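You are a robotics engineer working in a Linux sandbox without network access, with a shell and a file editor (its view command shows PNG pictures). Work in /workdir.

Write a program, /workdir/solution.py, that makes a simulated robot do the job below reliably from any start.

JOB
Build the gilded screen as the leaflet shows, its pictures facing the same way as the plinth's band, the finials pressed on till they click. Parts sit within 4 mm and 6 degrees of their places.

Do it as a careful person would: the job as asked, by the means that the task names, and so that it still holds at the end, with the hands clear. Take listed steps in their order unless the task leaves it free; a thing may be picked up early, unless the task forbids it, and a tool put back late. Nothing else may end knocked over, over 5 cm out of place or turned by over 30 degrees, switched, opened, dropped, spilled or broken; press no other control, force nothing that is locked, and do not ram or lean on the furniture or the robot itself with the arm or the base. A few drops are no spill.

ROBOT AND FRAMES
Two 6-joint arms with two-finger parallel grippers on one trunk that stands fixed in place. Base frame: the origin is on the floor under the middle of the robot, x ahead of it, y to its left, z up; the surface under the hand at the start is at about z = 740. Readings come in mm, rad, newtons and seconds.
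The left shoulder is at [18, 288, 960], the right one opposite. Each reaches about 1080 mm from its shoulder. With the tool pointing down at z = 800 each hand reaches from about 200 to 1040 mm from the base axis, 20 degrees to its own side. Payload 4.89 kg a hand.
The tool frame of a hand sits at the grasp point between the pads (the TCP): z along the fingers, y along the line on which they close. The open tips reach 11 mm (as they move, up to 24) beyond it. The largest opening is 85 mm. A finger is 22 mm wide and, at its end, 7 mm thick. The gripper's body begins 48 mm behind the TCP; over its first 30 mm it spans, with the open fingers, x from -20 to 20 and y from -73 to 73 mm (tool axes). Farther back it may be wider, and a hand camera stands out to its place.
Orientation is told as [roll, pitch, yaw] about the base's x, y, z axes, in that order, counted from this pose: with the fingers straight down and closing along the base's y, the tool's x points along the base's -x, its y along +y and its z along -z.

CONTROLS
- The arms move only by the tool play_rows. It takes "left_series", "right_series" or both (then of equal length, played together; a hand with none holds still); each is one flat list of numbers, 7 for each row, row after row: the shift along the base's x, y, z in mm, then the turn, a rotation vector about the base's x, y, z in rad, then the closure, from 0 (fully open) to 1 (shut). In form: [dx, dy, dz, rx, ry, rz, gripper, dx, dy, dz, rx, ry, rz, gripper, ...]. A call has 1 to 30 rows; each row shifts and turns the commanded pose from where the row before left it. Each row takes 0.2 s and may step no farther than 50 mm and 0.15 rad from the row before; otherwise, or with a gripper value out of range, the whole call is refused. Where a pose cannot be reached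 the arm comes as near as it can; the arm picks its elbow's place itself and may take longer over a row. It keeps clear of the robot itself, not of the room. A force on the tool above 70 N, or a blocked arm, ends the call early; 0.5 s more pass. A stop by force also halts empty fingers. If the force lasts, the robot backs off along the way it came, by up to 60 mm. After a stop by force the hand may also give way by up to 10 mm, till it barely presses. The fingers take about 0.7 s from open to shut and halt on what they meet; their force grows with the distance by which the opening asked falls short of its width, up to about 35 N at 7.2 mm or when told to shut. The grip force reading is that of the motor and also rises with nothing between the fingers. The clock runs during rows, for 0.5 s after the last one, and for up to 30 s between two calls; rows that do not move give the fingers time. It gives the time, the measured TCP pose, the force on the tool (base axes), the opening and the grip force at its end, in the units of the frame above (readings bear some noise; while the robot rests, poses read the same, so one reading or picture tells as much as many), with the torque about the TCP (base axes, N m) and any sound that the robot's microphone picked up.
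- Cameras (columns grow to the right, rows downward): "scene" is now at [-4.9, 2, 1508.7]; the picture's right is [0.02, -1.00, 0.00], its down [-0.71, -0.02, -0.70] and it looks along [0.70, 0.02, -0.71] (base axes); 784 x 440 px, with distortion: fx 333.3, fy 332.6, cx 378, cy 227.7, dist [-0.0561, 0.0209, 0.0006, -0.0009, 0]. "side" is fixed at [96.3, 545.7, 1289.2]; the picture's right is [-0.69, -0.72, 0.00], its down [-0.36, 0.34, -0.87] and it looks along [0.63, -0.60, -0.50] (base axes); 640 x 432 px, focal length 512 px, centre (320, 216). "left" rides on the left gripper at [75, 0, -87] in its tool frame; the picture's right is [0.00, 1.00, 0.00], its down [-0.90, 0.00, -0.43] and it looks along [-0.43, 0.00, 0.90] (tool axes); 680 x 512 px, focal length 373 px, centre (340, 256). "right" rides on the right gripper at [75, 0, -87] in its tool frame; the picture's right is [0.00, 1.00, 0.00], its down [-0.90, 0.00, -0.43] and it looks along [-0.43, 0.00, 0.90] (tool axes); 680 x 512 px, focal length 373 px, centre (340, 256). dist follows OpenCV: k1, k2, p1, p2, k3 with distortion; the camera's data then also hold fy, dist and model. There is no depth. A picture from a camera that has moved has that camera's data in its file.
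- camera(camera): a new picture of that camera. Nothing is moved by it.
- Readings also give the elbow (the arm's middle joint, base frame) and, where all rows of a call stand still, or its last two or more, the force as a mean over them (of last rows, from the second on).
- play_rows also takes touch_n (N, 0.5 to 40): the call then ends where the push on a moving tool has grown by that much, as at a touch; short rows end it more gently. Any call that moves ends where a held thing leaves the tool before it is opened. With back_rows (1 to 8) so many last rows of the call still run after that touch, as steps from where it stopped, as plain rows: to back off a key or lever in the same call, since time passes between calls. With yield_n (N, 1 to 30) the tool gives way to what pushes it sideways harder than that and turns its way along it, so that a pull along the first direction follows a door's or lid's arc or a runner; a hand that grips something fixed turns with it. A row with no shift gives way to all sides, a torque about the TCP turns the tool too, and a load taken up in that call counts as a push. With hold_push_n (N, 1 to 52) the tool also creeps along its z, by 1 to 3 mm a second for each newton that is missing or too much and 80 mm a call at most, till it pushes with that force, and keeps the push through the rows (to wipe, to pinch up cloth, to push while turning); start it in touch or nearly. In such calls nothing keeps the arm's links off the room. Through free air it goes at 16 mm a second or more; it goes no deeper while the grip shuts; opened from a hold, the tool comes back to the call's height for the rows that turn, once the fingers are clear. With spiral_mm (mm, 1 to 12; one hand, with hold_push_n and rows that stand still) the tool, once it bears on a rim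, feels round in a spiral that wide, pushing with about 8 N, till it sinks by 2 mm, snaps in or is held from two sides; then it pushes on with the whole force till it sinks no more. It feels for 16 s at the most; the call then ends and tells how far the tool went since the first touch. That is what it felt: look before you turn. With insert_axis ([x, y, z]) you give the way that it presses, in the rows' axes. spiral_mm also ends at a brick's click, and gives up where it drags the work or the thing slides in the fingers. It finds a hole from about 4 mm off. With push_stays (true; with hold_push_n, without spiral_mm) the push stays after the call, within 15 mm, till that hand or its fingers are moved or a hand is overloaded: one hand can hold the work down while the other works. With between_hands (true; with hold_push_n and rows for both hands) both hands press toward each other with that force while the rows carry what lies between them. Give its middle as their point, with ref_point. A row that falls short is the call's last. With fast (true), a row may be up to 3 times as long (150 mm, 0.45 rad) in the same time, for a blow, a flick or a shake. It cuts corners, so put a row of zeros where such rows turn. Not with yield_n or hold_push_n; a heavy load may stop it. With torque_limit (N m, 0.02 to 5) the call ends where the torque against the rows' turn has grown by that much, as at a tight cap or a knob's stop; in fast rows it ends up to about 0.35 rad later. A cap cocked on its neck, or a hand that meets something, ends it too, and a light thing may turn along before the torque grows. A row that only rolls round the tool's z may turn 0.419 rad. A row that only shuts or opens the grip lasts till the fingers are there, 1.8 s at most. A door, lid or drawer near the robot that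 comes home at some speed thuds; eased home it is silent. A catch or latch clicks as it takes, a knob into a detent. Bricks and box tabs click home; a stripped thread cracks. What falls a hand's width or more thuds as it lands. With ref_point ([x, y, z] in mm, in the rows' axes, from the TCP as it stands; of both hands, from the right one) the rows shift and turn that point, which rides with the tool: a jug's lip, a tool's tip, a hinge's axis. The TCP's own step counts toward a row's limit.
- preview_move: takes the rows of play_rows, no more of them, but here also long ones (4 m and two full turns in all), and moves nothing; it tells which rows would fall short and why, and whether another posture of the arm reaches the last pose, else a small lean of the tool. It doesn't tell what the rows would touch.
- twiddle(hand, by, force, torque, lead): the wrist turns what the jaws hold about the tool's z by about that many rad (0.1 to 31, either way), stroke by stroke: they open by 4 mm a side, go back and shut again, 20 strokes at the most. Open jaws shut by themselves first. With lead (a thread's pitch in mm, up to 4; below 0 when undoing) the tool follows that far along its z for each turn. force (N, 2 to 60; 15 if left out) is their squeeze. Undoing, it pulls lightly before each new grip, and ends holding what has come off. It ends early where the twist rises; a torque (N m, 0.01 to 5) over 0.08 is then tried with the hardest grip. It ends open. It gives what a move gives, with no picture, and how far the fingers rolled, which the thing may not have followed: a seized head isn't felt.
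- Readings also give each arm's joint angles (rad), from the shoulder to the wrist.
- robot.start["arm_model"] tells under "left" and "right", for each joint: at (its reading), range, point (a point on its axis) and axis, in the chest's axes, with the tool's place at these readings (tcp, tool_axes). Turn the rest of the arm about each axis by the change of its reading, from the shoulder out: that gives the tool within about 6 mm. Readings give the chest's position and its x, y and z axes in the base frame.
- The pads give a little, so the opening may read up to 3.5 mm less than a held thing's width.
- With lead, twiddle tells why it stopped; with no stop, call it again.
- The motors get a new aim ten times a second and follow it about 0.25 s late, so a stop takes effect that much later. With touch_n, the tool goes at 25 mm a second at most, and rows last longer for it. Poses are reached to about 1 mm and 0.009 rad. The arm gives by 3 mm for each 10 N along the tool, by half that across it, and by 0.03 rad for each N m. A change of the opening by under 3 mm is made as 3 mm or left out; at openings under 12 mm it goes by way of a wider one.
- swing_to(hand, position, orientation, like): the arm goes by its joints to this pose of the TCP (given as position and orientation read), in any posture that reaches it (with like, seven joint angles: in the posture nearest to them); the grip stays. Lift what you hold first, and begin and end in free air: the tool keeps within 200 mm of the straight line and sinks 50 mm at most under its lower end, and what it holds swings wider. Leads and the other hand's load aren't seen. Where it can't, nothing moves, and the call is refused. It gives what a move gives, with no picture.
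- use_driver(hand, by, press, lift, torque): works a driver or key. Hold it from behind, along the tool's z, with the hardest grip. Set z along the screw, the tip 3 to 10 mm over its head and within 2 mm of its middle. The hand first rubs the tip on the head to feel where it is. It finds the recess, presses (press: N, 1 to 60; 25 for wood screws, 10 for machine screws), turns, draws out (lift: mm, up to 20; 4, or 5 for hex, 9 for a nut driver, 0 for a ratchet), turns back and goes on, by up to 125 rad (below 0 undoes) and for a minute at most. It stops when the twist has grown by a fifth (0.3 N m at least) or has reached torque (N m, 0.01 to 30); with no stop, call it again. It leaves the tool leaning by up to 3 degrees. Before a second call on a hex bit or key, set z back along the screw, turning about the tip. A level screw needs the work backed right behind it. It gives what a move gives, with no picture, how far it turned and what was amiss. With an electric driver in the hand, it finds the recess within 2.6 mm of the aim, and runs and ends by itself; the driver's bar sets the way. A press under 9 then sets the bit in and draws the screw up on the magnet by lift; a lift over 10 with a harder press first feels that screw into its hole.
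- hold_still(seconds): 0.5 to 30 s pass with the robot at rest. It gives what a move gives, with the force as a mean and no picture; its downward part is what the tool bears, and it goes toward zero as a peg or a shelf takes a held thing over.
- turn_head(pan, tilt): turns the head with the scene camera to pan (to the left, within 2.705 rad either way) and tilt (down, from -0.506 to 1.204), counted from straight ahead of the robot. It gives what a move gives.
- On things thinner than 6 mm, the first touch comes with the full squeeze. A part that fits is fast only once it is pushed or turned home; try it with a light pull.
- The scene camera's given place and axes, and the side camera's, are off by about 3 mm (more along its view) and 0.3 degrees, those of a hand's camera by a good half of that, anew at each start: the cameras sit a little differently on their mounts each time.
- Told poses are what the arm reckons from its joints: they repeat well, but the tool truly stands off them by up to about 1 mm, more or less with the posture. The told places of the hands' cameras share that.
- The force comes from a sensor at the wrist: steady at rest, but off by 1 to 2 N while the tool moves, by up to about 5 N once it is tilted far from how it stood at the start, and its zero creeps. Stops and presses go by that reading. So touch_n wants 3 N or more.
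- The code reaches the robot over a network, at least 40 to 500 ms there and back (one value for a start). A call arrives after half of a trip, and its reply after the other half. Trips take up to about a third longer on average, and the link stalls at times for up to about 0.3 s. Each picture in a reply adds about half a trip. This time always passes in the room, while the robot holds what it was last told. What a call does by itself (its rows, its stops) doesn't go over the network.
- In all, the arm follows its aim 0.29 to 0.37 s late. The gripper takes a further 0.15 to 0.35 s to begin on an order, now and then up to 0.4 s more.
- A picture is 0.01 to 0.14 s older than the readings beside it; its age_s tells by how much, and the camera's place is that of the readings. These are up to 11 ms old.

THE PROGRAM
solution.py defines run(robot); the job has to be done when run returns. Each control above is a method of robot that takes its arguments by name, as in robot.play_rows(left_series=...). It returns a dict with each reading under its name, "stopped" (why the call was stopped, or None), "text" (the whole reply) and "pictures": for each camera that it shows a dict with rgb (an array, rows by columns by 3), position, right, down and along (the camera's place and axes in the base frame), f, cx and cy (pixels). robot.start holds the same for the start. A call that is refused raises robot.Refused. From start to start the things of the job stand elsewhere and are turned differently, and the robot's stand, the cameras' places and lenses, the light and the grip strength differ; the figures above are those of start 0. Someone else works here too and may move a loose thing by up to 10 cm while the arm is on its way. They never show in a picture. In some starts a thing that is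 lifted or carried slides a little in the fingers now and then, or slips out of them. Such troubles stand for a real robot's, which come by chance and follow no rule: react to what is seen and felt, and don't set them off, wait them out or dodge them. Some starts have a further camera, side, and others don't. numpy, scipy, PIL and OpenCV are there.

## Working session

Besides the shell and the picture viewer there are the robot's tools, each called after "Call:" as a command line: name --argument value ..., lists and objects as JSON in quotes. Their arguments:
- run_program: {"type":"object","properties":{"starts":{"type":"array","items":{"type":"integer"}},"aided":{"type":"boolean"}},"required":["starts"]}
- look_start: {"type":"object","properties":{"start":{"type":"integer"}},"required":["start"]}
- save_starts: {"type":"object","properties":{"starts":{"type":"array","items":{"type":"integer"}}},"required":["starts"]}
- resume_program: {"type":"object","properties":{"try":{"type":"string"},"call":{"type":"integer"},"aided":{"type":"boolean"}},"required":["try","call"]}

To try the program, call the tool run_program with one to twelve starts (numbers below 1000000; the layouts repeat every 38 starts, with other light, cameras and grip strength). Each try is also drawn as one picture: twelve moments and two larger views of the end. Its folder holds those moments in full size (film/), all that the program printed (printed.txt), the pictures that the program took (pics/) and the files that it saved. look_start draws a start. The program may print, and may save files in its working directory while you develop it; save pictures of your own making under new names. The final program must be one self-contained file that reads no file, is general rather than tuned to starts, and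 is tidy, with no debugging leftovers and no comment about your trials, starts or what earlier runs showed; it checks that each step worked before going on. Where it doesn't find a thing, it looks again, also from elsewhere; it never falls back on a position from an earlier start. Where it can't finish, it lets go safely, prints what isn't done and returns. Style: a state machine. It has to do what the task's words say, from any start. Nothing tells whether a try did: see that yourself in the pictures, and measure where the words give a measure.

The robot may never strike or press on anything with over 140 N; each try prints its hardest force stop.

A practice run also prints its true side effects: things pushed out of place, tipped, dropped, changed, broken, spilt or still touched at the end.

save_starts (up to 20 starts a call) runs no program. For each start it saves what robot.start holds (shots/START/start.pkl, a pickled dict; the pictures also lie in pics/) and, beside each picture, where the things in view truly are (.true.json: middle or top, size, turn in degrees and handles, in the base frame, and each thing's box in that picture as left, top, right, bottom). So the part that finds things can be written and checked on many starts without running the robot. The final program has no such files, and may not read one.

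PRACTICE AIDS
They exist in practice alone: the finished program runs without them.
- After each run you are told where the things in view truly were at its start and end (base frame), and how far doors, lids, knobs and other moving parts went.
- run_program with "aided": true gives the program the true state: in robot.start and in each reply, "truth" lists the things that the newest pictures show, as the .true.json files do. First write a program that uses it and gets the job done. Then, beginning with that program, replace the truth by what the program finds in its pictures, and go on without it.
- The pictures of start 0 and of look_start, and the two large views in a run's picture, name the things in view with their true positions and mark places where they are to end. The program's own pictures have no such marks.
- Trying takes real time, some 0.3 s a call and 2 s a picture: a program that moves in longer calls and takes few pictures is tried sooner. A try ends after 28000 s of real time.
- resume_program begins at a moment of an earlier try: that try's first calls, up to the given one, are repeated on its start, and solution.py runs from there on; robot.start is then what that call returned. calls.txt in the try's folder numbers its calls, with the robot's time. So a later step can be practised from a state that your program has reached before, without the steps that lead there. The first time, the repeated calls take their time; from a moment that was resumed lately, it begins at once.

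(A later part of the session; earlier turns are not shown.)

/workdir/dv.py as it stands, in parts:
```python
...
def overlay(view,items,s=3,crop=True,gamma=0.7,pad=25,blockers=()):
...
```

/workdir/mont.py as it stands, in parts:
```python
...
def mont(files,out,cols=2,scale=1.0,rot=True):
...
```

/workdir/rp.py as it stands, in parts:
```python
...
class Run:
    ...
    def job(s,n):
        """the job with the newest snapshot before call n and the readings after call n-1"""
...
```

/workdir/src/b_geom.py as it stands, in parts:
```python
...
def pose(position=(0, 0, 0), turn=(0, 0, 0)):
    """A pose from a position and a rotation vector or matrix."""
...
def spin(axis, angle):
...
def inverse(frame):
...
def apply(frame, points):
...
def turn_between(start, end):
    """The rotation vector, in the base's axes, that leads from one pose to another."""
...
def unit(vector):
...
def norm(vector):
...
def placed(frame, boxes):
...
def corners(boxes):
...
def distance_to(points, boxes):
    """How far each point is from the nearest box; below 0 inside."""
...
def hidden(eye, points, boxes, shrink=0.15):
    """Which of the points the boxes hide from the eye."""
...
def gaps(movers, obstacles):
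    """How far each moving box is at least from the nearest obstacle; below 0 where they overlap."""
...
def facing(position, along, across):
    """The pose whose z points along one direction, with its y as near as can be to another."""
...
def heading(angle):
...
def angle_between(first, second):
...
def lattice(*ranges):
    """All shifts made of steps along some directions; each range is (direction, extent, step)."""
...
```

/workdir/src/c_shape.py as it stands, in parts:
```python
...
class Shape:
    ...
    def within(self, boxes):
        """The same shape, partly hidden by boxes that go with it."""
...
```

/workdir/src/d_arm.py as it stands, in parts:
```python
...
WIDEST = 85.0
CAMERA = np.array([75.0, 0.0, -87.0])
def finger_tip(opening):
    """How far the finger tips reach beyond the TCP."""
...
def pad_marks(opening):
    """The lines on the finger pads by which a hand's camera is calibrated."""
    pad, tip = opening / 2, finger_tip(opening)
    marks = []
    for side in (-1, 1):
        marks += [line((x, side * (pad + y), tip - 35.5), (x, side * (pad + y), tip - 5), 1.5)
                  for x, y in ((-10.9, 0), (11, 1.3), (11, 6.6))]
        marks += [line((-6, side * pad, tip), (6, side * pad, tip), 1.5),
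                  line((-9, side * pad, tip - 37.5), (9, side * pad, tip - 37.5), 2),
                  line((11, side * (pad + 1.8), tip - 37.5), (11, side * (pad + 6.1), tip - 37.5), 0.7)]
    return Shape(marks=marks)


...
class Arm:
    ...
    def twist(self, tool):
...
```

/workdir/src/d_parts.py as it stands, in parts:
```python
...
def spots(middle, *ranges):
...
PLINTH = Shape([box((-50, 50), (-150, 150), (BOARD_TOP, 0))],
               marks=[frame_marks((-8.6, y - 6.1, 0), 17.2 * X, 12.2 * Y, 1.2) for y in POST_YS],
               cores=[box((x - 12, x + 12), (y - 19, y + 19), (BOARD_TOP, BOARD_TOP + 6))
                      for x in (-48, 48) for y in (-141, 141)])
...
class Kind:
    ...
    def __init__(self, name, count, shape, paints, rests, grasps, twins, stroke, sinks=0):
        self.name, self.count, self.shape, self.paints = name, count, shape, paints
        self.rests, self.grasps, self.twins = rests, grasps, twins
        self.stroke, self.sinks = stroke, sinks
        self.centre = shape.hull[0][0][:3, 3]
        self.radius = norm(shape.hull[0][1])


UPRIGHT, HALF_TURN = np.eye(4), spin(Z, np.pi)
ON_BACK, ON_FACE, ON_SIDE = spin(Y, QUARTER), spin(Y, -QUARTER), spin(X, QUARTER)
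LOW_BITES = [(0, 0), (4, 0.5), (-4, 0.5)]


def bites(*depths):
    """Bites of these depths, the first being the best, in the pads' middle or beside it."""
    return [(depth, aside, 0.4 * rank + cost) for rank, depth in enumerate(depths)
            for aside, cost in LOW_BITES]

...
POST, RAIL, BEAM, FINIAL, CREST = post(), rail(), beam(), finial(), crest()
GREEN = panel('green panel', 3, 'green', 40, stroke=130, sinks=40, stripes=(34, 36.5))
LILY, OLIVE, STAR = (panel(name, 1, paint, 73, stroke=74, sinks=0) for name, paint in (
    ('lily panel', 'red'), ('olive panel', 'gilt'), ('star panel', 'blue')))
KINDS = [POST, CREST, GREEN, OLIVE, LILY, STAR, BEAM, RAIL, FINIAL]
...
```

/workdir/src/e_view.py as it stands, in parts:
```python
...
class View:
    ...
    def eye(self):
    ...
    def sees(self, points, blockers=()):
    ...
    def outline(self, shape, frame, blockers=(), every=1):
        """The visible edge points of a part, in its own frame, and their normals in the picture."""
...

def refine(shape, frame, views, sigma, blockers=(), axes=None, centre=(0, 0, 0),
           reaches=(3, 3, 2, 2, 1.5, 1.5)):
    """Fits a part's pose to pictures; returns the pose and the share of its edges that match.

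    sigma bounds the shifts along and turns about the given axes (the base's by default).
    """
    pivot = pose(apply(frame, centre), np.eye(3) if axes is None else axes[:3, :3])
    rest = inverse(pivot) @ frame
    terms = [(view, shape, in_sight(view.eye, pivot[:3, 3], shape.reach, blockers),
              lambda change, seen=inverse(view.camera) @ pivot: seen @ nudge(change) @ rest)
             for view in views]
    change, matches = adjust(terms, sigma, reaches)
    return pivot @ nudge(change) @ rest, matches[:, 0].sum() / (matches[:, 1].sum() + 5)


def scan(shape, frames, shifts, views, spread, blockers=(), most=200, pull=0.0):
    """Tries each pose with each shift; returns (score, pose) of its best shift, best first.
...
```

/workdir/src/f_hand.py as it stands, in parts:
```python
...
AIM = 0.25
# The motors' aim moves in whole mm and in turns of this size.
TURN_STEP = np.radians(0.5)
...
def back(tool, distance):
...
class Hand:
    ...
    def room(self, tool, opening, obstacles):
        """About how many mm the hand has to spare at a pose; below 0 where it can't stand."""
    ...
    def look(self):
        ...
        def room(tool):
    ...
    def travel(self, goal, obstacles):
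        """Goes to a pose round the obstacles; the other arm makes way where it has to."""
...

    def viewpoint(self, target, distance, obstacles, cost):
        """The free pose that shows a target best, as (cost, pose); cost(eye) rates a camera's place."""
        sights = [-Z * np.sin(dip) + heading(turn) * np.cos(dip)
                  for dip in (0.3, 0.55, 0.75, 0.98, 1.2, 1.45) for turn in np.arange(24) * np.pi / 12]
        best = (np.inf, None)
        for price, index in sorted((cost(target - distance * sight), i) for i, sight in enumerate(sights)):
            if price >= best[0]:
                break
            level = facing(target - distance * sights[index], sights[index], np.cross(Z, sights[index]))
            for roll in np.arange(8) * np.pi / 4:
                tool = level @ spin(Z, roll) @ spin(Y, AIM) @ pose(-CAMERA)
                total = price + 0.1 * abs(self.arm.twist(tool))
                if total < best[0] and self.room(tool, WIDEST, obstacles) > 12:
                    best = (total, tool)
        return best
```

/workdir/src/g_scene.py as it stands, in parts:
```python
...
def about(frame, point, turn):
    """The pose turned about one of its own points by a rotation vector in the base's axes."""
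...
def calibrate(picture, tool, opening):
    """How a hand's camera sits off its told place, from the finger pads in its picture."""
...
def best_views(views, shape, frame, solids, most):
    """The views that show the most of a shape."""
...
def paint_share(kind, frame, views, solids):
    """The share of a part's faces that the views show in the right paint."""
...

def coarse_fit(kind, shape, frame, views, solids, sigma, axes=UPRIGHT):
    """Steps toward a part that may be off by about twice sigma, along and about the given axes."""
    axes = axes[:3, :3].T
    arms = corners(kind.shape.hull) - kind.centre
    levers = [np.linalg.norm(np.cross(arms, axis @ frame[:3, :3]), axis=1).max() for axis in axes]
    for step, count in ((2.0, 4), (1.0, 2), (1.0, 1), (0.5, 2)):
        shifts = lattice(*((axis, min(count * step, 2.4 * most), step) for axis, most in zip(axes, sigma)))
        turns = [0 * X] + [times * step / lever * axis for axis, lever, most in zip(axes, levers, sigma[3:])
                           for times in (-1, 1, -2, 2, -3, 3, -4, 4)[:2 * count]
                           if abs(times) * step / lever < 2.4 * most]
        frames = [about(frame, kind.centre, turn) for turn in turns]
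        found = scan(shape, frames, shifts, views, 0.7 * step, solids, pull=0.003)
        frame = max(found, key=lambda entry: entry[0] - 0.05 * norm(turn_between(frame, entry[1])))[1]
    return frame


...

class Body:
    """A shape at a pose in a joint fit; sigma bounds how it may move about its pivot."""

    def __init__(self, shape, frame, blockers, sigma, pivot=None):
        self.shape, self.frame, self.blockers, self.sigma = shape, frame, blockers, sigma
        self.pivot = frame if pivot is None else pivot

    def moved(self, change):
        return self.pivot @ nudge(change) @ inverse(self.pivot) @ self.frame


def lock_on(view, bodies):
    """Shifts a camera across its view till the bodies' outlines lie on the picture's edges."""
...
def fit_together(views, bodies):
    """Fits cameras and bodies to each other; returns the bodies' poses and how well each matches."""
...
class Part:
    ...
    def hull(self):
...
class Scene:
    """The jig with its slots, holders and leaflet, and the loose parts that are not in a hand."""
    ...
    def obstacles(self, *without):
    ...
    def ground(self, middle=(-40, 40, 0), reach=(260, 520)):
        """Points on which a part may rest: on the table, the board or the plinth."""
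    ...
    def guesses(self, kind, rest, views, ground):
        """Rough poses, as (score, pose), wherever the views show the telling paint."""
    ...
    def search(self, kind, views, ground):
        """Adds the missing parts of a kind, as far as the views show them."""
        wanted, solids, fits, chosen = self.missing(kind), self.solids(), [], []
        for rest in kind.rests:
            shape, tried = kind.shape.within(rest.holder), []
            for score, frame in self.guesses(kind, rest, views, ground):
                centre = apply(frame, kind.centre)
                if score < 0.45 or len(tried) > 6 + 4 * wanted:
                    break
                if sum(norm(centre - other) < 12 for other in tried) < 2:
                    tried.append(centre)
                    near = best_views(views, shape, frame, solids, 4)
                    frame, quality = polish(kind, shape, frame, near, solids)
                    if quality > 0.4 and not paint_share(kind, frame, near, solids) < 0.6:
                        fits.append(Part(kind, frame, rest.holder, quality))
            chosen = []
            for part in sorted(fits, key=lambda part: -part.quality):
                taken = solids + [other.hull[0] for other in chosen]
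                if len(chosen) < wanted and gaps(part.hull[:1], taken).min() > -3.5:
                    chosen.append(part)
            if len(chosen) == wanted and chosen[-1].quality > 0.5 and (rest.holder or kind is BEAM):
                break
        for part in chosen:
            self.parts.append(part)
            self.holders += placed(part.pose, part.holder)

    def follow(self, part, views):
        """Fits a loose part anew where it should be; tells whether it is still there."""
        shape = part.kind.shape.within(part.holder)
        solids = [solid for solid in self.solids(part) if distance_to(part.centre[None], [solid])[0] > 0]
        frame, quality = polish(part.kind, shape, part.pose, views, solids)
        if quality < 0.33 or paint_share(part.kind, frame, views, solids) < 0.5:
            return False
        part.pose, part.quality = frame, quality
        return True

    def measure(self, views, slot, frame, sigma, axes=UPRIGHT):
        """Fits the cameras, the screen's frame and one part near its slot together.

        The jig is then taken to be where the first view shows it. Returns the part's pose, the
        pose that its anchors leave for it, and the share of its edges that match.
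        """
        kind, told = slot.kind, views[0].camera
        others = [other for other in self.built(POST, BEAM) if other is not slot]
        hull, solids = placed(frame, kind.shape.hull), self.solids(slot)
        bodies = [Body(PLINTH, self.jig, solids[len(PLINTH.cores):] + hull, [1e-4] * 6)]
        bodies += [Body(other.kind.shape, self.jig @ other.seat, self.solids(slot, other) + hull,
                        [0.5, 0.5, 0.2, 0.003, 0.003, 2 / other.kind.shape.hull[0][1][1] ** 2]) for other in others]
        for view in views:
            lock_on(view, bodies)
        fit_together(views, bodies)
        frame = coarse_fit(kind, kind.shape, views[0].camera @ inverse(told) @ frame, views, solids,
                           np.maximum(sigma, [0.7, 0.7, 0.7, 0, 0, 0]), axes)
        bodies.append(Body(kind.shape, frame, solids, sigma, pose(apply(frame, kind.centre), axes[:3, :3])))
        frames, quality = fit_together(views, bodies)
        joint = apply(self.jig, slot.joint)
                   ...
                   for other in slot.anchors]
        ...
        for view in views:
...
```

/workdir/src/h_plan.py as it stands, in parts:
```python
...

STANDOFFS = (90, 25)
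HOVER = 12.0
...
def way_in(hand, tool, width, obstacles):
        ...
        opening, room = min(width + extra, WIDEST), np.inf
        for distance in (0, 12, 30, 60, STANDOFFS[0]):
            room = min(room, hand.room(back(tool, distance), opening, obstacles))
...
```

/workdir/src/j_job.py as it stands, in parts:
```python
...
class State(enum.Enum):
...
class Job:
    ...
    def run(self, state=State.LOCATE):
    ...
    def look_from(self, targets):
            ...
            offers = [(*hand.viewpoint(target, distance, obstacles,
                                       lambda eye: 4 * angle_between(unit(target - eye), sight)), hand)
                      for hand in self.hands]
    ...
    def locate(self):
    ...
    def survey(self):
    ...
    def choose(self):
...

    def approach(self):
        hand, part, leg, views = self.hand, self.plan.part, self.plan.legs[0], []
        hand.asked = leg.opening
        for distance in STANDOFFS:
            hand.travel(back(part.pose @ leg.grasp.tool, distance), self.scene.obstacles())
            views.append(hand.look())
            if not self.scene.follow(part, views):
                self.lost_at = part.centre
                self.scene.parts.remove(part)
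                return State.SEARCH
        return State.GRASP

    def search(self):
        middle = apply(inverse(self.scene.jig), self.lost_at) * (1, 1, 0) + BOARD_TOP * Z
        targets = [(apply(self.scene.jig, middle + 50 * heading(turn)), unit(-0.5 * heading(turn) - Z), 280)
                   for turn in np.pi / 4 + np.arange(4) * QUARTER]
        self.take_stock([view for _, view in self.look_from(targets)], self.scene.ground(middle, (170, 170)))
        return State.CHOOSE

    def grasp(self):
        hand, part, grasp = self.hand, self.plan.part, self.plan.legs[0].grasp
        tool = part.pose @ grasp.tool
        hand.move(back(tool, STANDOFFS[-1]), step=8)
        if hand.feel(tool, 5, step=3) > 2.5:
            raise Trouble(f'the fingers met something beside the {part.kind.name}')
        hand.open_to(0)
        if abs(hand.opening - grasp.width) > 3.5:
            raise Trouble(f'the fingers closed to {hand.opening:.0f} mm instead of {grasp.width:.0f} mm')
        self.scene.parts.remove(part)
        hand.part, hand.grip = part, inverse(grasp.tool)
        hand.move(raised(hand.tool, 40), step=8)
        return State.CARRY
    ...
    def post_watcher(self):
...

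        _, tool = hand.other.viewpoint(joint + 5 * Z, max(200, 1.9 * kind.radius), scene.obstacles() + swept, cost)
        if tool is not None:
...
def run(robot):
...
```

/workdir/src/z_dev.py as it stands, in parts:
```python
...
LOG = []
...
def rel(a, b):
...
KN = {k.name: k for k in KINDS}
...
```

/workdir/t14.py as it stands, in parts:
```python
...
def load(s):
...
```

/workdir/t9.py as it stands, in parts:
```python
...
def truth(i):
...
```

```bash
cd /workdir && cat > t23.py <<'E'
from t14 import *
import t14
def go(s):
    vs,jig,q,o,T,m=load(s); J=pose(o); out=''
    bodies=[(PLINTH,J)]+[(POST.shape.within(POST.rests[0].holder),pose(np.array(t['centre'])-[0,0,70])) for t in T if 'post' in t['name']]
    pads=pad_marks(85)
    for side in('left','right'):
        V=[v for v in vs if v.side==side]; c0=inverse(V[0].told)@V[0].camera
        # per view: where does the true model lie?
        offs=[]
        for v in V:
            B=[Body(sh,f,[],[1e-4]*6) for sh,f in bodies]
            if sum(len(v.outline(b.shape,b.frame)[0]) for b in B)<150: continue
            a=v.camera.copy(); lock_on(v,B); fit_together([v],B); d=a@inverse(v.camera)
            p=a[:3,3]+a[:3,2]*330; offs.append(np.r_[apply(d,p)-p,1000*Rotation.from_matrix(inverse(a)[:3,:3]@v.camera[:3,:3]).as_rotvec()]); v.camera=a
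        offs=np.array(offs)
        out+=f"{s} {side[0]} cor {c0[:3,3].round(1)} world off {offs.mean(0)[:3].round(1)} sd {offs.std(0)[:3].round(1)} rot {offs.mean(0)[3:].round(1)} n{len(offs)}\n"
    return out
if __name__=='__main__':
    from multiprocessing import Pool
    cv2.setNumThreads(1)
    for o in Pool(2).imap(go,[1,4,7,10,13,20,25,37,2,3,5,6]): print(o,end='')
E
OMP_NUM_THREADS=1 python t23.py
```

```text
1 l cor [-0.2  0.   0.9] world off [ 1.  -0.   0.3] sd [0.3 0.2 0.3] rot [ 2.7 -0.5 -1.6] n6
1 r cor [-1.   0.6 -1.4] world off [ 2.4 -0.6 -1. ] sd [0.  0.2 0.2] rot [0.4 1.3 0. ] n2
4 l cor [ 3.7 -0.7  3.4] world off [-0.  -0.7 -1. ] sd [0.3 0.2 0.2] rot [ 0.1  2.3 -0.9] n6
4 r cor [-0.3  2.1  1.9] world off [ 1.4  0.1 -0.1] sd [0.  0.  0.2] rot [ 0.9 -0.8  1.7] n2
7 l cor [-1.2  0.3 -2.9] world off [ 0.4 -0.6 -1.2] sd [0.4 0.2 0.4] rot [0.6 1.3 2.6] n6
7 r cor [ 1.1  2.1 -1.8] world off [ 0.6 -0.1 -0.7] sd [0.3 0.2 0.1] rot [ 0.7 -1.   1.7] n2
10 l cor [ 0.5 -0.9 -1. ] world off [ 1.1 -0.2 -0.1] sd [0.4 0.2 0.5] rot [ 2.6 -0.2  0.4] n6
10 r cor [-2.   1.2 -1.3] world off [-0.1 -0.8 -1.6] sd [0.4 0.2 0.4] rot [-0.  -0.3 -0.3] n2
13 l cor [0.1 0.4 4.4] world off [ 1.5  0.8 -0.4] sd [0.6 0.2 0.4] rot [ 2.8 -0.9  0.7] n6
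13 r cor [1.  0.3 0.7] world off [ 1.1 -0.1 -0.7] sd [0.1 0.1 0.2] rot [ 0.  -0.9 -2.4] n2
20 l cor [-0.5 -1.  -0.8] world off [ 1.4  0.2 -0.2] sd [0.5 0.3 0.5] rot [ 3.6 -0.2 -1.3] n6
20 r cor [-0.6 -2.8 -1.4] world off [ 1.   0.6 -0.1] sd [0.1 0.3 0.4] rot [ 0.6 -1.8 -0.8] n2
25 l cor [-0.7 -0.3  0. ] world off [ 1.   1.  -0.6] sd [0.6 0.3 0.6] rot [ 2.  -1.   0.1] n6
25 r cor [-0.1 -0.5  2.2] world off [ 0.4  1.1 -0.2] sd [0.  0.1 0.1] rot [ 0.5 -1.6 -0.4] n2
37 l cor [2.  2.  2.1] world off [ 0.6  0.2 -0.6] sd [0.2 0.2 0.3] rot [ 0.8 -1.2 -1.1] n6
37 r cor [1.7 1.3 0.5] world off [-0.6  0.6 -1.9] sd [0.  0.2 0.8] rot [ 0.7 -0.5  1.7] n2
2 l cor [ 2.3 -0.1 -1.2] world off [ 1.3  0.2 -1. ] sd [0.5 0.3 0.4] rot [ 2.3 -0.2 -2.3] n6
2 r cor [0.7 0.8 1.4] world off [ 0.9  0.6 -0.2] sd [0.  0.4 0.1] rot [-0.2 -1.7  0.1] n2
3 l cor [ 0.4  1.7 -0.6] world off [ 0.6  0.1 -0.6] sd [0.1 0.1 0.3] rot [ 1.   0.5 -0.1] n6
3 r cor [ 1.  -1.4 -3.3] world off [ 0.2  0.2 -1.9] sd [0.3 0.1 0. ] rot [ 0.3 -0.   1.3] n2
5 l cor [-0.4  0.  -0. ] world off [ 1.6  0.3 -0.4] sd [0.5 0.2 0.6] rot [ 3.2  1.1 -1.1] n6
5 r cor [0.3 0.1 1.8] world off [ 0.8  0.2 -1. ] sd [0.3 0.1 0.2] rot [-0.1 -0.7  0.1] n2
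6 l cor [-0.2 -0.6 -1.4] world off [ 1.4 -0.2  0.8] sd [0.4 0.3 0.2] rot [3.  0.2 1. ] n6
6 r cor [-0.5  1.9  4.8] world off [ 0.4 -0.4 -1.5] sd [0.  0.2 0.1] rot [0.8 0.1 0.1] n2
```

```bash
cd /workdir && python - <<'E'
p='src/d_arm.py'; s=open(p).read()
s=s.replace('''    pad, tip = opening / 2, finger_tip(opening)
    marks = []''','''    pad, tip = opening / 2 + 0.4, finger_tip(opening)
    marks = []''')
open(p,'w').write(s)

p='src/d_parts.py'; s=open(p).read()
s=s.replace('''        self.radius = norm(shape.hull[0][1])
''','''        self.radius = norm(shape.hull[0][1])

    def levers(self, frame, axes):
        """How far the part reaches out from each of three axes through its centre."""
        arms = (corners(self.shape.hull) - self.centre) @ frame[:3, :3].T
        return np.array([np.linalg.norm(np.cross(arms, axis), axis=1).max() for axis in axes[:3, :3].T])

    def sigma(self, frame, level, upright):
        """Bounds on shifts and turns for a part whose ends are unsure by so many mm."""
        turns = np.array([upright, upright, level]) / self.levers(frame, UPRIGHT)
        return np.array([level, level, upright, *np.minimum(turns, 0.15)])
''')
open(p,'w').write(s)

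p='src/g_scene.py'; s=open(p).read()
a=s.index('def coarse_fit('); b=s.index('class Body:')
s=s[:a]+'''def close_in(kind, shape, frame, views, solids, sigma, axes, steps):
    """Scans for a part round a pose with ever finer steps, up to twice sigma along and about the axes."""
    extent = 2 * np.array(sigma, float)
    levers, axes = kind.levers(frame, axes), axes[:3, :3].T
    for step in steps:
        shifts = lattice(*((axis, most, step) for axis, most in zip(axes, extent)))
        turns = [0 * X] + [side * size * axis for axis, lever, most in zip(axes, levers, extent[3:])
                           for size in np.arange(1, most * lever / step + 0.3) * step / lever for side in (-1, 1)]
        frames = [about(frame, kind.centre, turn) for turn in turns]
        found = scan(shape, frames, shifts, views, 0.6 * step, solids, pull=0.003)
        frame = max(found, key=lambda entry: entry[0] - 0.05 * norm(turn_between(frame, entry[1])))[1]
        extent = np.minimum(extent, np.r_[[1.2 * step] * 3, 2.2 * step / levers])
    return frame


def polish(kind, shape, frame, views, solids, sigma, axes=UPRIGHT):
    """The best fit of a part within about twice sigma of a pose, and the share of its edges that match."""
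    centre = apply(frame, kind.centre)
    step = 2.2 * np.mean([norm(view.eye - centre) / view.focal[0] for view in views])
    starts = [frame] + [close_in(kind, shape, frame, views, solids, sigma, axes, steps)
                        for steps in ((step, step), (2 * step, 1.5 * step, step))]
    fits = [refine(shape, start, views, sigma, solids, axes, kind.centre) for start in starts]
    return max(fits, key=lambda fit: fit[1])


'''+s[b:]
s=s.replace("frame, quality = polish(kind, shape, frame, near, solids)","frame, quality = polish(kind, shape, frame, near, solids, kind.sigma(frame, 3, 2.5))")
a=s.index('    def follow('); b=s.index('    def measure(')
s=s[:a]+'''    def follow(self, part, views, level, upright):
        """Fits a loose part anew where it should be; tells whether each view shows it there."""
        kind, shape = part.kind, part.kind.shape.within(part.holder)
        solids = [solid for solid in self.solids(part) if distance_to(part.centre[None], [solid])[0] > 0]
        frame, _ = polish(kind, shape, part.pose, views, solids, kind.sigma(part.pose, level, upright))
        part.quality = min(refine(shape, frame, [view], [0.3] * 3 + [1e-3] * 3, solids, reaches=(2, 1.5))[1]
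                           for view in views)
        if part.quality < 0.4 or paint_share(kind, frame, views, solids) < 0.5:
            return False
        part.pose = frame
        return True

'''+s[b:]
s=s.replace('''        frame = coarse_fit(kind, kind.shape, views[0].camera @ inverse(told) @ frame, views, solids,
                           np.maximum(sigma, [0.7, 0.7, 0.7, 0, 0, 0]), axes)
''','''        frame, _ = polish(kind, kind.shape, views[0].camera @ inverse(told) @ frame, views, solids, sigma, axes)
''')
open(p,'w').write(s)

p='src/e_view.py'; s=open(p).read()
s=s.replace("blockers=(), axes=None, centre=(0, 0, 0),","blockers=(), axes=np.eye(4), centre=(0, 0, 0),").replace("np.eye(3) if axes is None else axes[:3, :3]","axes[:3, :3]")
open(p,'w').write(s)

p='src/f_hand.py'; s=open(p).read()
a=s.index('    def viewpoint(')
s=s[:a]+'''    def viewpoint(self, target, distance, obstacles, cost, like):
        """The free pose that shows a target best, as (cost, pose), turned much like a given one.

        cost(eye) rates a place of the camera.
        """
        eyes = target - distance * SIGHTS
        prices, best = [cost(eye) for eye in eyes], (np.inf, None)
        for index in np.argsort(prices):
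            if prices[index] >= best[0]:
                break
            level = facing(eyes[index], SIGHTS[index], np.cross(Z, SIGHTS[index]))
            for roll in np.arange(8) * np.pi / 4:
                tool = level @ spin(Z, roll) @ spin(Y, AIM) @ pose(-CAMERA)
                total = prices[index] + 0.1 * abs(self.arm.twist(tool) - self.arm.twist(like))
                if total < best[0] and self.room(tool, WIDEST, obstacles) > 12:
                    best = (total, tool)
        return best
'''
s=s.replace('''# The motors' aim''','''SIGHTS = np.array([heading(turn) * np.cos(dip) - Z * np.sin(dip)
                   for dip in (0.3, 0.55, 0.75, 0.98, 1.2, 1.45) for turn in np.arange(24) * np.pi / 12])
# The motors' aim''')
open(p,'w').write(s)

p='src/h_plan.py'; s=open(p).read()
s=s.replace("STANDOFFS = (90, 25)","STANDOFF = 35.0").replace("for distance in (0, 12, 30, 60, STANDOFFS[0]):","for distance in (0, 12, STANDOFF, 70):")
open(p,'w').write(s)

p='src/j_job.py'; s=open(p).read()
s=s.replace("lambda eye: 4 * angle_between(unit(target - eye), sight)), hand)","lambda eye: 4 * angle_between(unit(target - eye), sight), hand.home), hand)")
s=s.replace("scene.obstacles() + swept, cost)","scene.obstacles() + swept, cost,\n                                       hand.other.home)")
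s=s.replace("STANDOFFS[-1]","STANDOFF")
a=s.index('    def approach(self)'); b=s.index('    def search(self)')
s=s[:a]+'''    def approach(self):
        scene, hand, part, leg = self.scene, self.hand, self.plan.part, self.plan.legs[0]
        planned, standoff = part.pose, back(part.pose @ leg.grasp.tool, STANDOFF)
        marks, in_way = corners(part.hull), scene.solids(part)
        own, face = unit(part.centre - apply(standoff, CAMERA)), part.pose[:3, 0]

        def cost(eye):
            sight = unit(part.centre - eye)
            return (2 * hidden(eye, marks, in_way).mean() + 3 * max(sight @ own - 0.5, 0) + 2 * (sight[2] + 0.75) ** 2
                    - 0.5 * sight[0] - (sight @ face if part.holder else 0))

        _, beside = hand.viewpoint(part.centre, 150 + 0.8 * part.kind.radius, scene.obstacles(), cost, standoff)
        views = []
        if beside is not None:
            hand.asked = WIDEST
            hand.travel(beside, scene.obstacles())
            views.append(hand.look())
            if not scene.follow(part, views, 3, 1):
                return self.lose(part)
        hand.asked = leg.opening
        hand.travel(back(part.pose @ leg.grasp.tool, STANDOFF), scene.obstacles())
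        if not scene.follow(part, views + [hand.look()], 1.2, 1.2):
            return self.lose(part)
        return State.GRASP

    def lose(self, part):
        self.lost_at = part.centre
        self.scene.parts.remove(part)
        return State.SEARCH

'''+s[b:]
open(p,'w').write(s)
E
cat > t24.py <<'E'
from rp import *
import cProfile,pstats
r=Run('009'); j=r.job(1); 
def f():
    j.locate(); j.survey(); j.choose()
cProfile.run('f()','v/prof'); print(*[l for l in LOG if 'search' in l],sep='\n')
pstats.Stats('v/prof').sort_stats('cumtime').print_stats(22)
E
OMP_NUM_THREADS=1 python t24.py | cut -c1-200
```

```text
Traceback (most recent call last):
  File "/workdir/t24.py", line 6, in <module>
    cProfile.run('f()','v/prof'); print(*[l for l in LOG if 'search' in l],sep='\n')
    ~~~~~~~~~~~~^^^^^^^^^^^^^^^^
  File "<string>", line 1, in <module>
  File "/workdir/t24.py", line 5, in f
    j.locate(); j.survey(); j.choose()
                ~~~~~~~~^^
  File "/workdir/src/j_job.py", line 94, in survey
    shots = self.look_from(targets)
  File "/workdir/src/j_job.py", line 71, in look_from
    hand.travel(tools.pop(0), obstacles)
    ~~~~~~~~~~~^^^^^^^^^^^^^^^^^^^^^^^^^
  File "/workdir/src/f_hand.py", line 184, in travel
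    return self.move(*chain)
           ~~~~~~~~~^^^^^^^^
  File "/workdir/src/f_hand.py", line 122, in move
    raise Trouble(f'the {self.side} hand fell short of its goal: {reply["stopped"]}')
dv.Trouble: the left hand fell short of its goal: None
```

```bash
cd /workdir && cat > t24.py <<'E'
from rp import *
from t9 import truth
import cProfile,pstats
NM={'grooved post':'post','short green panel':'green panel','gilded rail':'rail','top beam':'beam','sun crest':'crest','acorn finial':'finial'}
MID={'post':70,'crest':20,'finial':17.5}
def survey(name):
    r=Run(name); s=int(r.dir.split('start')[1])%38; j=r.job(1); st=r.R['start']; first=min(r.R['snaps'])
    cor=[calibrate(st['pictures'][h.side],h.tool,h.opening) for h in j.hands]
    snap=r.R['snaps'][first]; V=[]; S=[]
    for n in r.files:
        if n<=first:
            side=list(r.rep[n-1][1]['pictures'])[0]; v=r.view(n)
            if side=='scene': S=[v]; continue
            i=int(side=='right'); v.camera=v.told@cor[i]; v.neutral=snap['hands'][i][1]; V.append(v)
    sc=Scene(refine(PLINTH,snap['jig'],V,[3,3,3,1e-4,1e-4,.02])[0]); sc.leaflet=snap['leaflet']; g=sc.ground(); T=truth(s); out=f'{s} n{len(V)}:'
    for k in KINDS:
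        t=time.time(); sc.search(k,V,g); ch=[p for p in sc.parts if p.kind is k]; tr=np.array([t['centre'] for t in T if NM.get(t['name'],t['name'])==k.name]+[[0,0,0]])
        d=[np.linalg.norm(tr-apply(p.pose,(0,0,MID.get(k.name,k.centre[2]))),axis=1).min() for p in ch]
        out+=f" {k.name[:2]}{'' if len(ch)==k.count else '!%d'%len(ch)} q{100*min([p.quality for p in ch]+[1]):.0f} d{(min if k is FINIAL else max)(d or [0]):.1f} {time.time()-t:.0f}s|"
    pickle.dump((sc.jig,sc.leaflet,sc.holders,[(p.kind.name,p.pose) for p in sc.parts]),open(f'v/found{s}.pkl','wb'))
    return out
if __name__=='__main__':
    if sys.argv[1]=='prof':
        cProfile.run('print(survey(sys.argv[2]))','v/prof'); pstats.Stats('v/prof').sort_stats('tottime').print_stats(12)
    else:
        from multiprocessing import Pool
        cv2.setNumThreads(1)
        for o in Pool(2).imap(survey,sys.argv[1:]): print(o)
E
OMP_NUM_THREADS=1 python t24.py prof 009 | cut -c1-220
```

```text
0 n15: po q59 d1.9 17s| cr q57 d1.4 12s| gr q73 d2.5 3s| ol q42 d443.7 23s| li q62 d2.8 3s| st q68 d2.7 3s| be q77 d2.9 19s| ra q45 d443.1 28s| fi q67 d1.3 17s|
Mon Dec 28 08:49:31 2026    v/prof

         35776224 function calls (35775690 primitive calls) in 127.085 seconds

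   Ordered by: internal time
   List reduced from 439 to 12 due to restriction <12>

   ncalls  tottime  percall  cumtime  percall filename:lineno(function)
  1618846   28.152    0.000   28.152    0.000 {method 'reduce' of 'numpy.ufunc' objects}
   577609   16.210    0.000   16.210    0.000 /workdir/src/e_view.py:67(pixels)
   254501   11.216    0.000   42.068    0.000 /workdir/src/b_geom.py:79(hidden)
  1130061   10.193    0.000   10.382    0.000 /workdir/src/b_geom.py:25(apply)
     1502    7.712    0.005   96.181    0.064 /workdir/src/e_view.py:206(scan)
   107914    6.807    0.000   38.094    0.000 /workdir/src/e_view.py:123(score)
   241025    4.292    0.000    5.713    0.000 /workdir/src/b_geom.py:63(in_boxes)
   121264    3.080    0.000   58.748    0.000 /workdir/src/e_view.py:94(outline)
   133237    2.780    0.000   41.591    0.000 /workdir/src/e_view.py:81(sees)
   652757    2.173    0.000    4.653    0.000 /workdir/src/b_geom.py:21(inverse)
    31538    1.938    0.000    5.653    0.000 /workdir/src/c_shape.py:43(outline)
```

```bash
cd /workdir && python - <<'E'
s=open('t24.py').read()
s=s.replace("def survey(name):","def setup(name):").replace("; g=sc.ground(); T=truth(s); out=","\n    return r,s,sc,V\ndef survey(name):\n    r,s,sc,V=setup(name); g=sc.ground(); T=truth(s); out=")
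open('t24.py','w').write(s)
E
cat > t25.py <<'E'
from t24 import *
r,s,sc,V=setup('009'); print(np.round(rel(np.eye(4),sc.jig),2))
jig,leaf,hold,parts=pickle.load(open('v/found0.pkl','rb'))
for n,p in parts: print(n,np.round(apply(p,KN[n].centre),1),np.round(np.degrees(Rotation.from_matrix(p[:3,:3]).as_euler('xyz'))))
ims=[]
for v in V:
    im=overlay(v,[(KN[n].shape,p) for n,p in parts],1,crop=False); ims.append(im[40:400])
mont(ims,'v/a.png',4,.62,True)
E
python t25.py
```

```text
[ 7.1486e+02 -4.5540e+01  7.8225e+02  0.0000e+00  1.0000e-02  3.9000e-01]
post [794.2 149.1 843.9] [  0.   0. 179.]
post [793.6 204.3 844.7] [   0.   -0. -179.]
post [793.9 259.3 844. ] [ 0. -0.  2.]
post [794.  314.1 844.1] [-0. -1. -0.]
crest [ 639.7 -391.1  796.1] [-0.  0.  1.]
green panel [ 700.3 -290.9  776.2] [-0.  0.  0.]
green panel [ 755.9 -391.4  776.8] [-0. -2. -0.]
green panel [ 699.9 -391.2  777.3] [-0. -1. -0.]
olive panel [750.5 152.3 756.5] [ 104.   76. -169.]
lily panel [ 810.2 -391.9  793.6] [-1. -1.  1.]
star panel [ 809.8 -291.3  794.3] [-0. -0. -0.]
beam [ 570.6 -164.3  760. ] [ 0. -7. -7.]
rail [657.2 158.4 760.7] [ -1.   6. 108.]
rail [658.8 237.6 760.7] [  1.   2. -91.]
rail [ 752.1 -279.3  768.4] [ 20.  -7. 180.]
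finial [556.3 332.6 763.2] [ -5.  85. -74.]
finial [587.8 201.9 762.9] [ 29.  81. -24.]
finial [800.5  87.6 761.6] [-24.  83. -86.]
finial [521.3  19.1 749.8] [ 2. 87. -4.]
```

View /workdir/v/a.png

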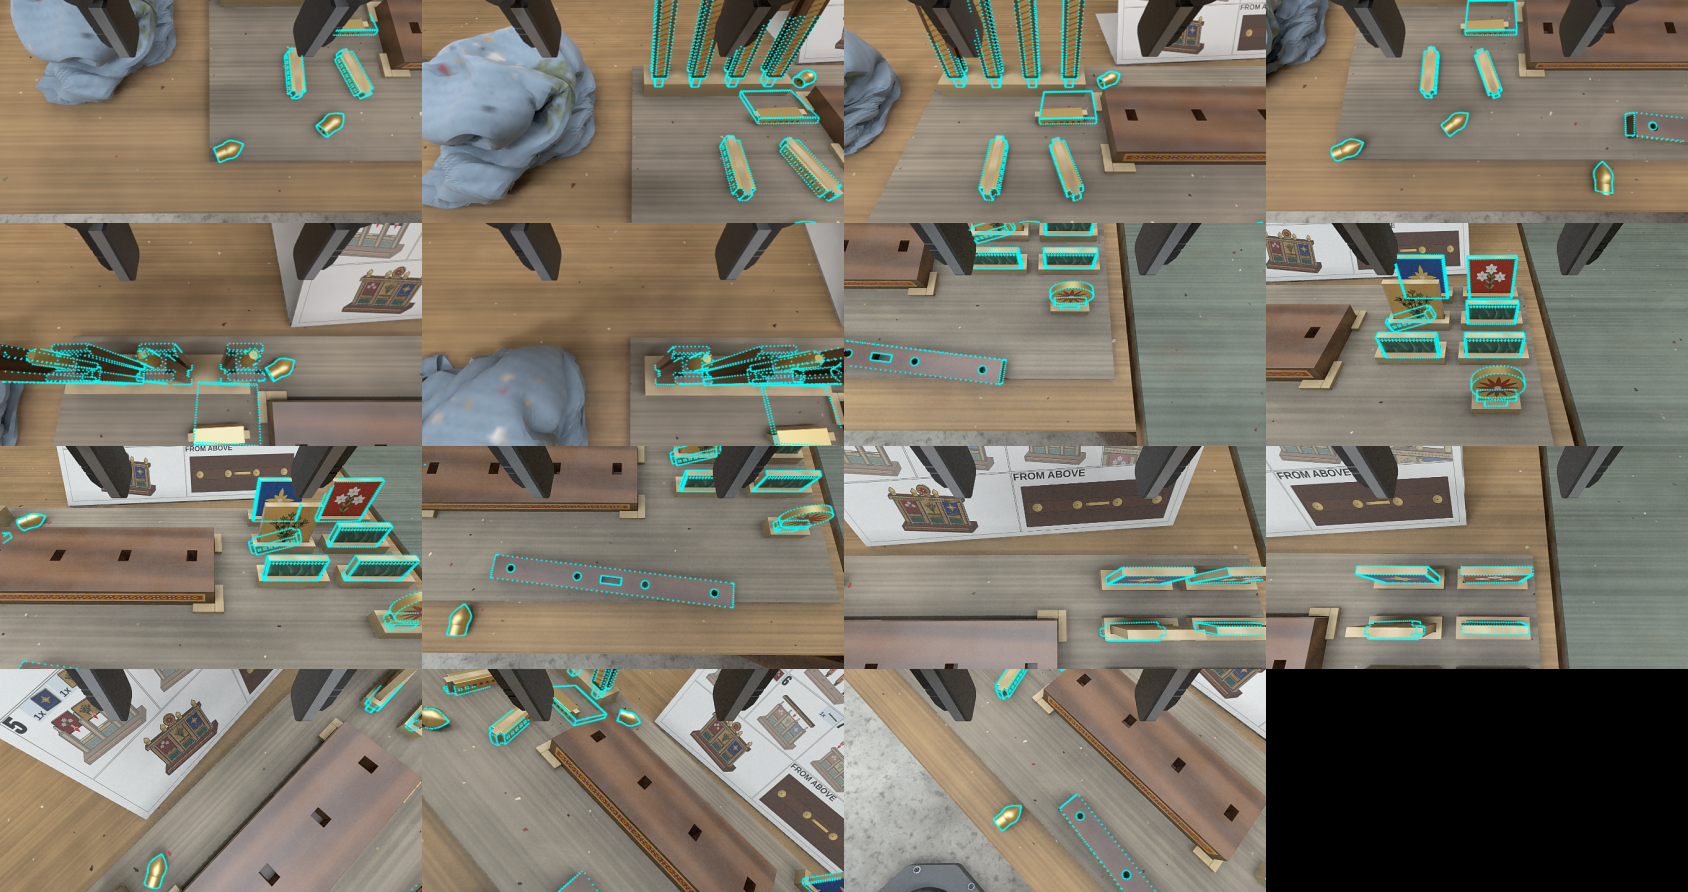

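```bash
cd /workdir && cat > t25.py <<'E'
from t24 import *
r,s,sc,V=setup('009')
B=pose((568.3,-164,752),np.radians(-7)*Z); J=pose((714,-45,782))
ims=[]
best=sorted(V,key=lambda v:-v.sees(apply(B,spots((-14,0,9),(Y,140,10)))).mean()*(unit(v.eye-B[:3,3])@-X))[:2]
for v in best: ims.append(rct(v,B,(-14,0,0),-Y,Z,(-150,150),(-6,24),4.5,grid=10))
w=[r.view(n) for n in r.files if 50<n<125 and 'right' in r.rep[n-1][1]['pictures']]
for v in w[0:7:3]:
    b=[Body(PLINTH,J,[],[1e-4]*6)]; lock_on(v,b); fit_together([v],b)
    ims.append(rct(v,J,(-50,0,0),-Y,Z,(-150,150),(-34,4),4.5,grid=10))
mont(ims,'v/a.png',1,1,False)
g=sc.ground()
for k in (POST,GREEN,LILY,STAR): sc.search(k,V,g)
for sco,f in sc.guesses(OLIVE,OLIVE.rests[0],V,g)[:14]:
    near=best_views(V,OLIVE.shape,f,sc.solids(),4)
    print(round(sco,2),f[:3,3].round(),round(np.degrees(np.arctan2(f[1,0],f[0,0]))),round(gaps(placed(f,OLIVE.shape.hull),sc.solids()).min(),1),round(paint_share(OLIVE,f,near,sc.solids()),2))
E
OMP_NUM_THREADS=1 python t25.py
```

```text
0.85 [ 754. -290.  756.] -180 24.7 0.0
0.8 [ 754. -293.  756.] -180 21.7 0.0
0.79 [ 754. -291.  756.] -4 24.3 1.0
0.77 [ 754. -290.  756.] 4 24.7 1.0
0.74 [ 763. -296.  756.] -4 18.4 0.85
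0.72 [777. 229. 756.] -180 -5.2 0.33
0.71 [ 769. -323.  756.] -4 -6.2 0.44
0.67 [783. 239. 756.] 11 -18.0 0.35
0.67 [ 760. -293.  756.] 172 21.8 0.04
0.66 [ 772. -326.  756.] 4 0.8 0.5
0.66 [777. 235. 756.] 4 -7.4 0.56
0.66 [ 722. -387.  756.] 19 -5.5 0.25
0.65 [792. 293. 756.] 11 -20.7 0.91
0.65 [786. 286. 756.] 4 -15.1 0.82
```

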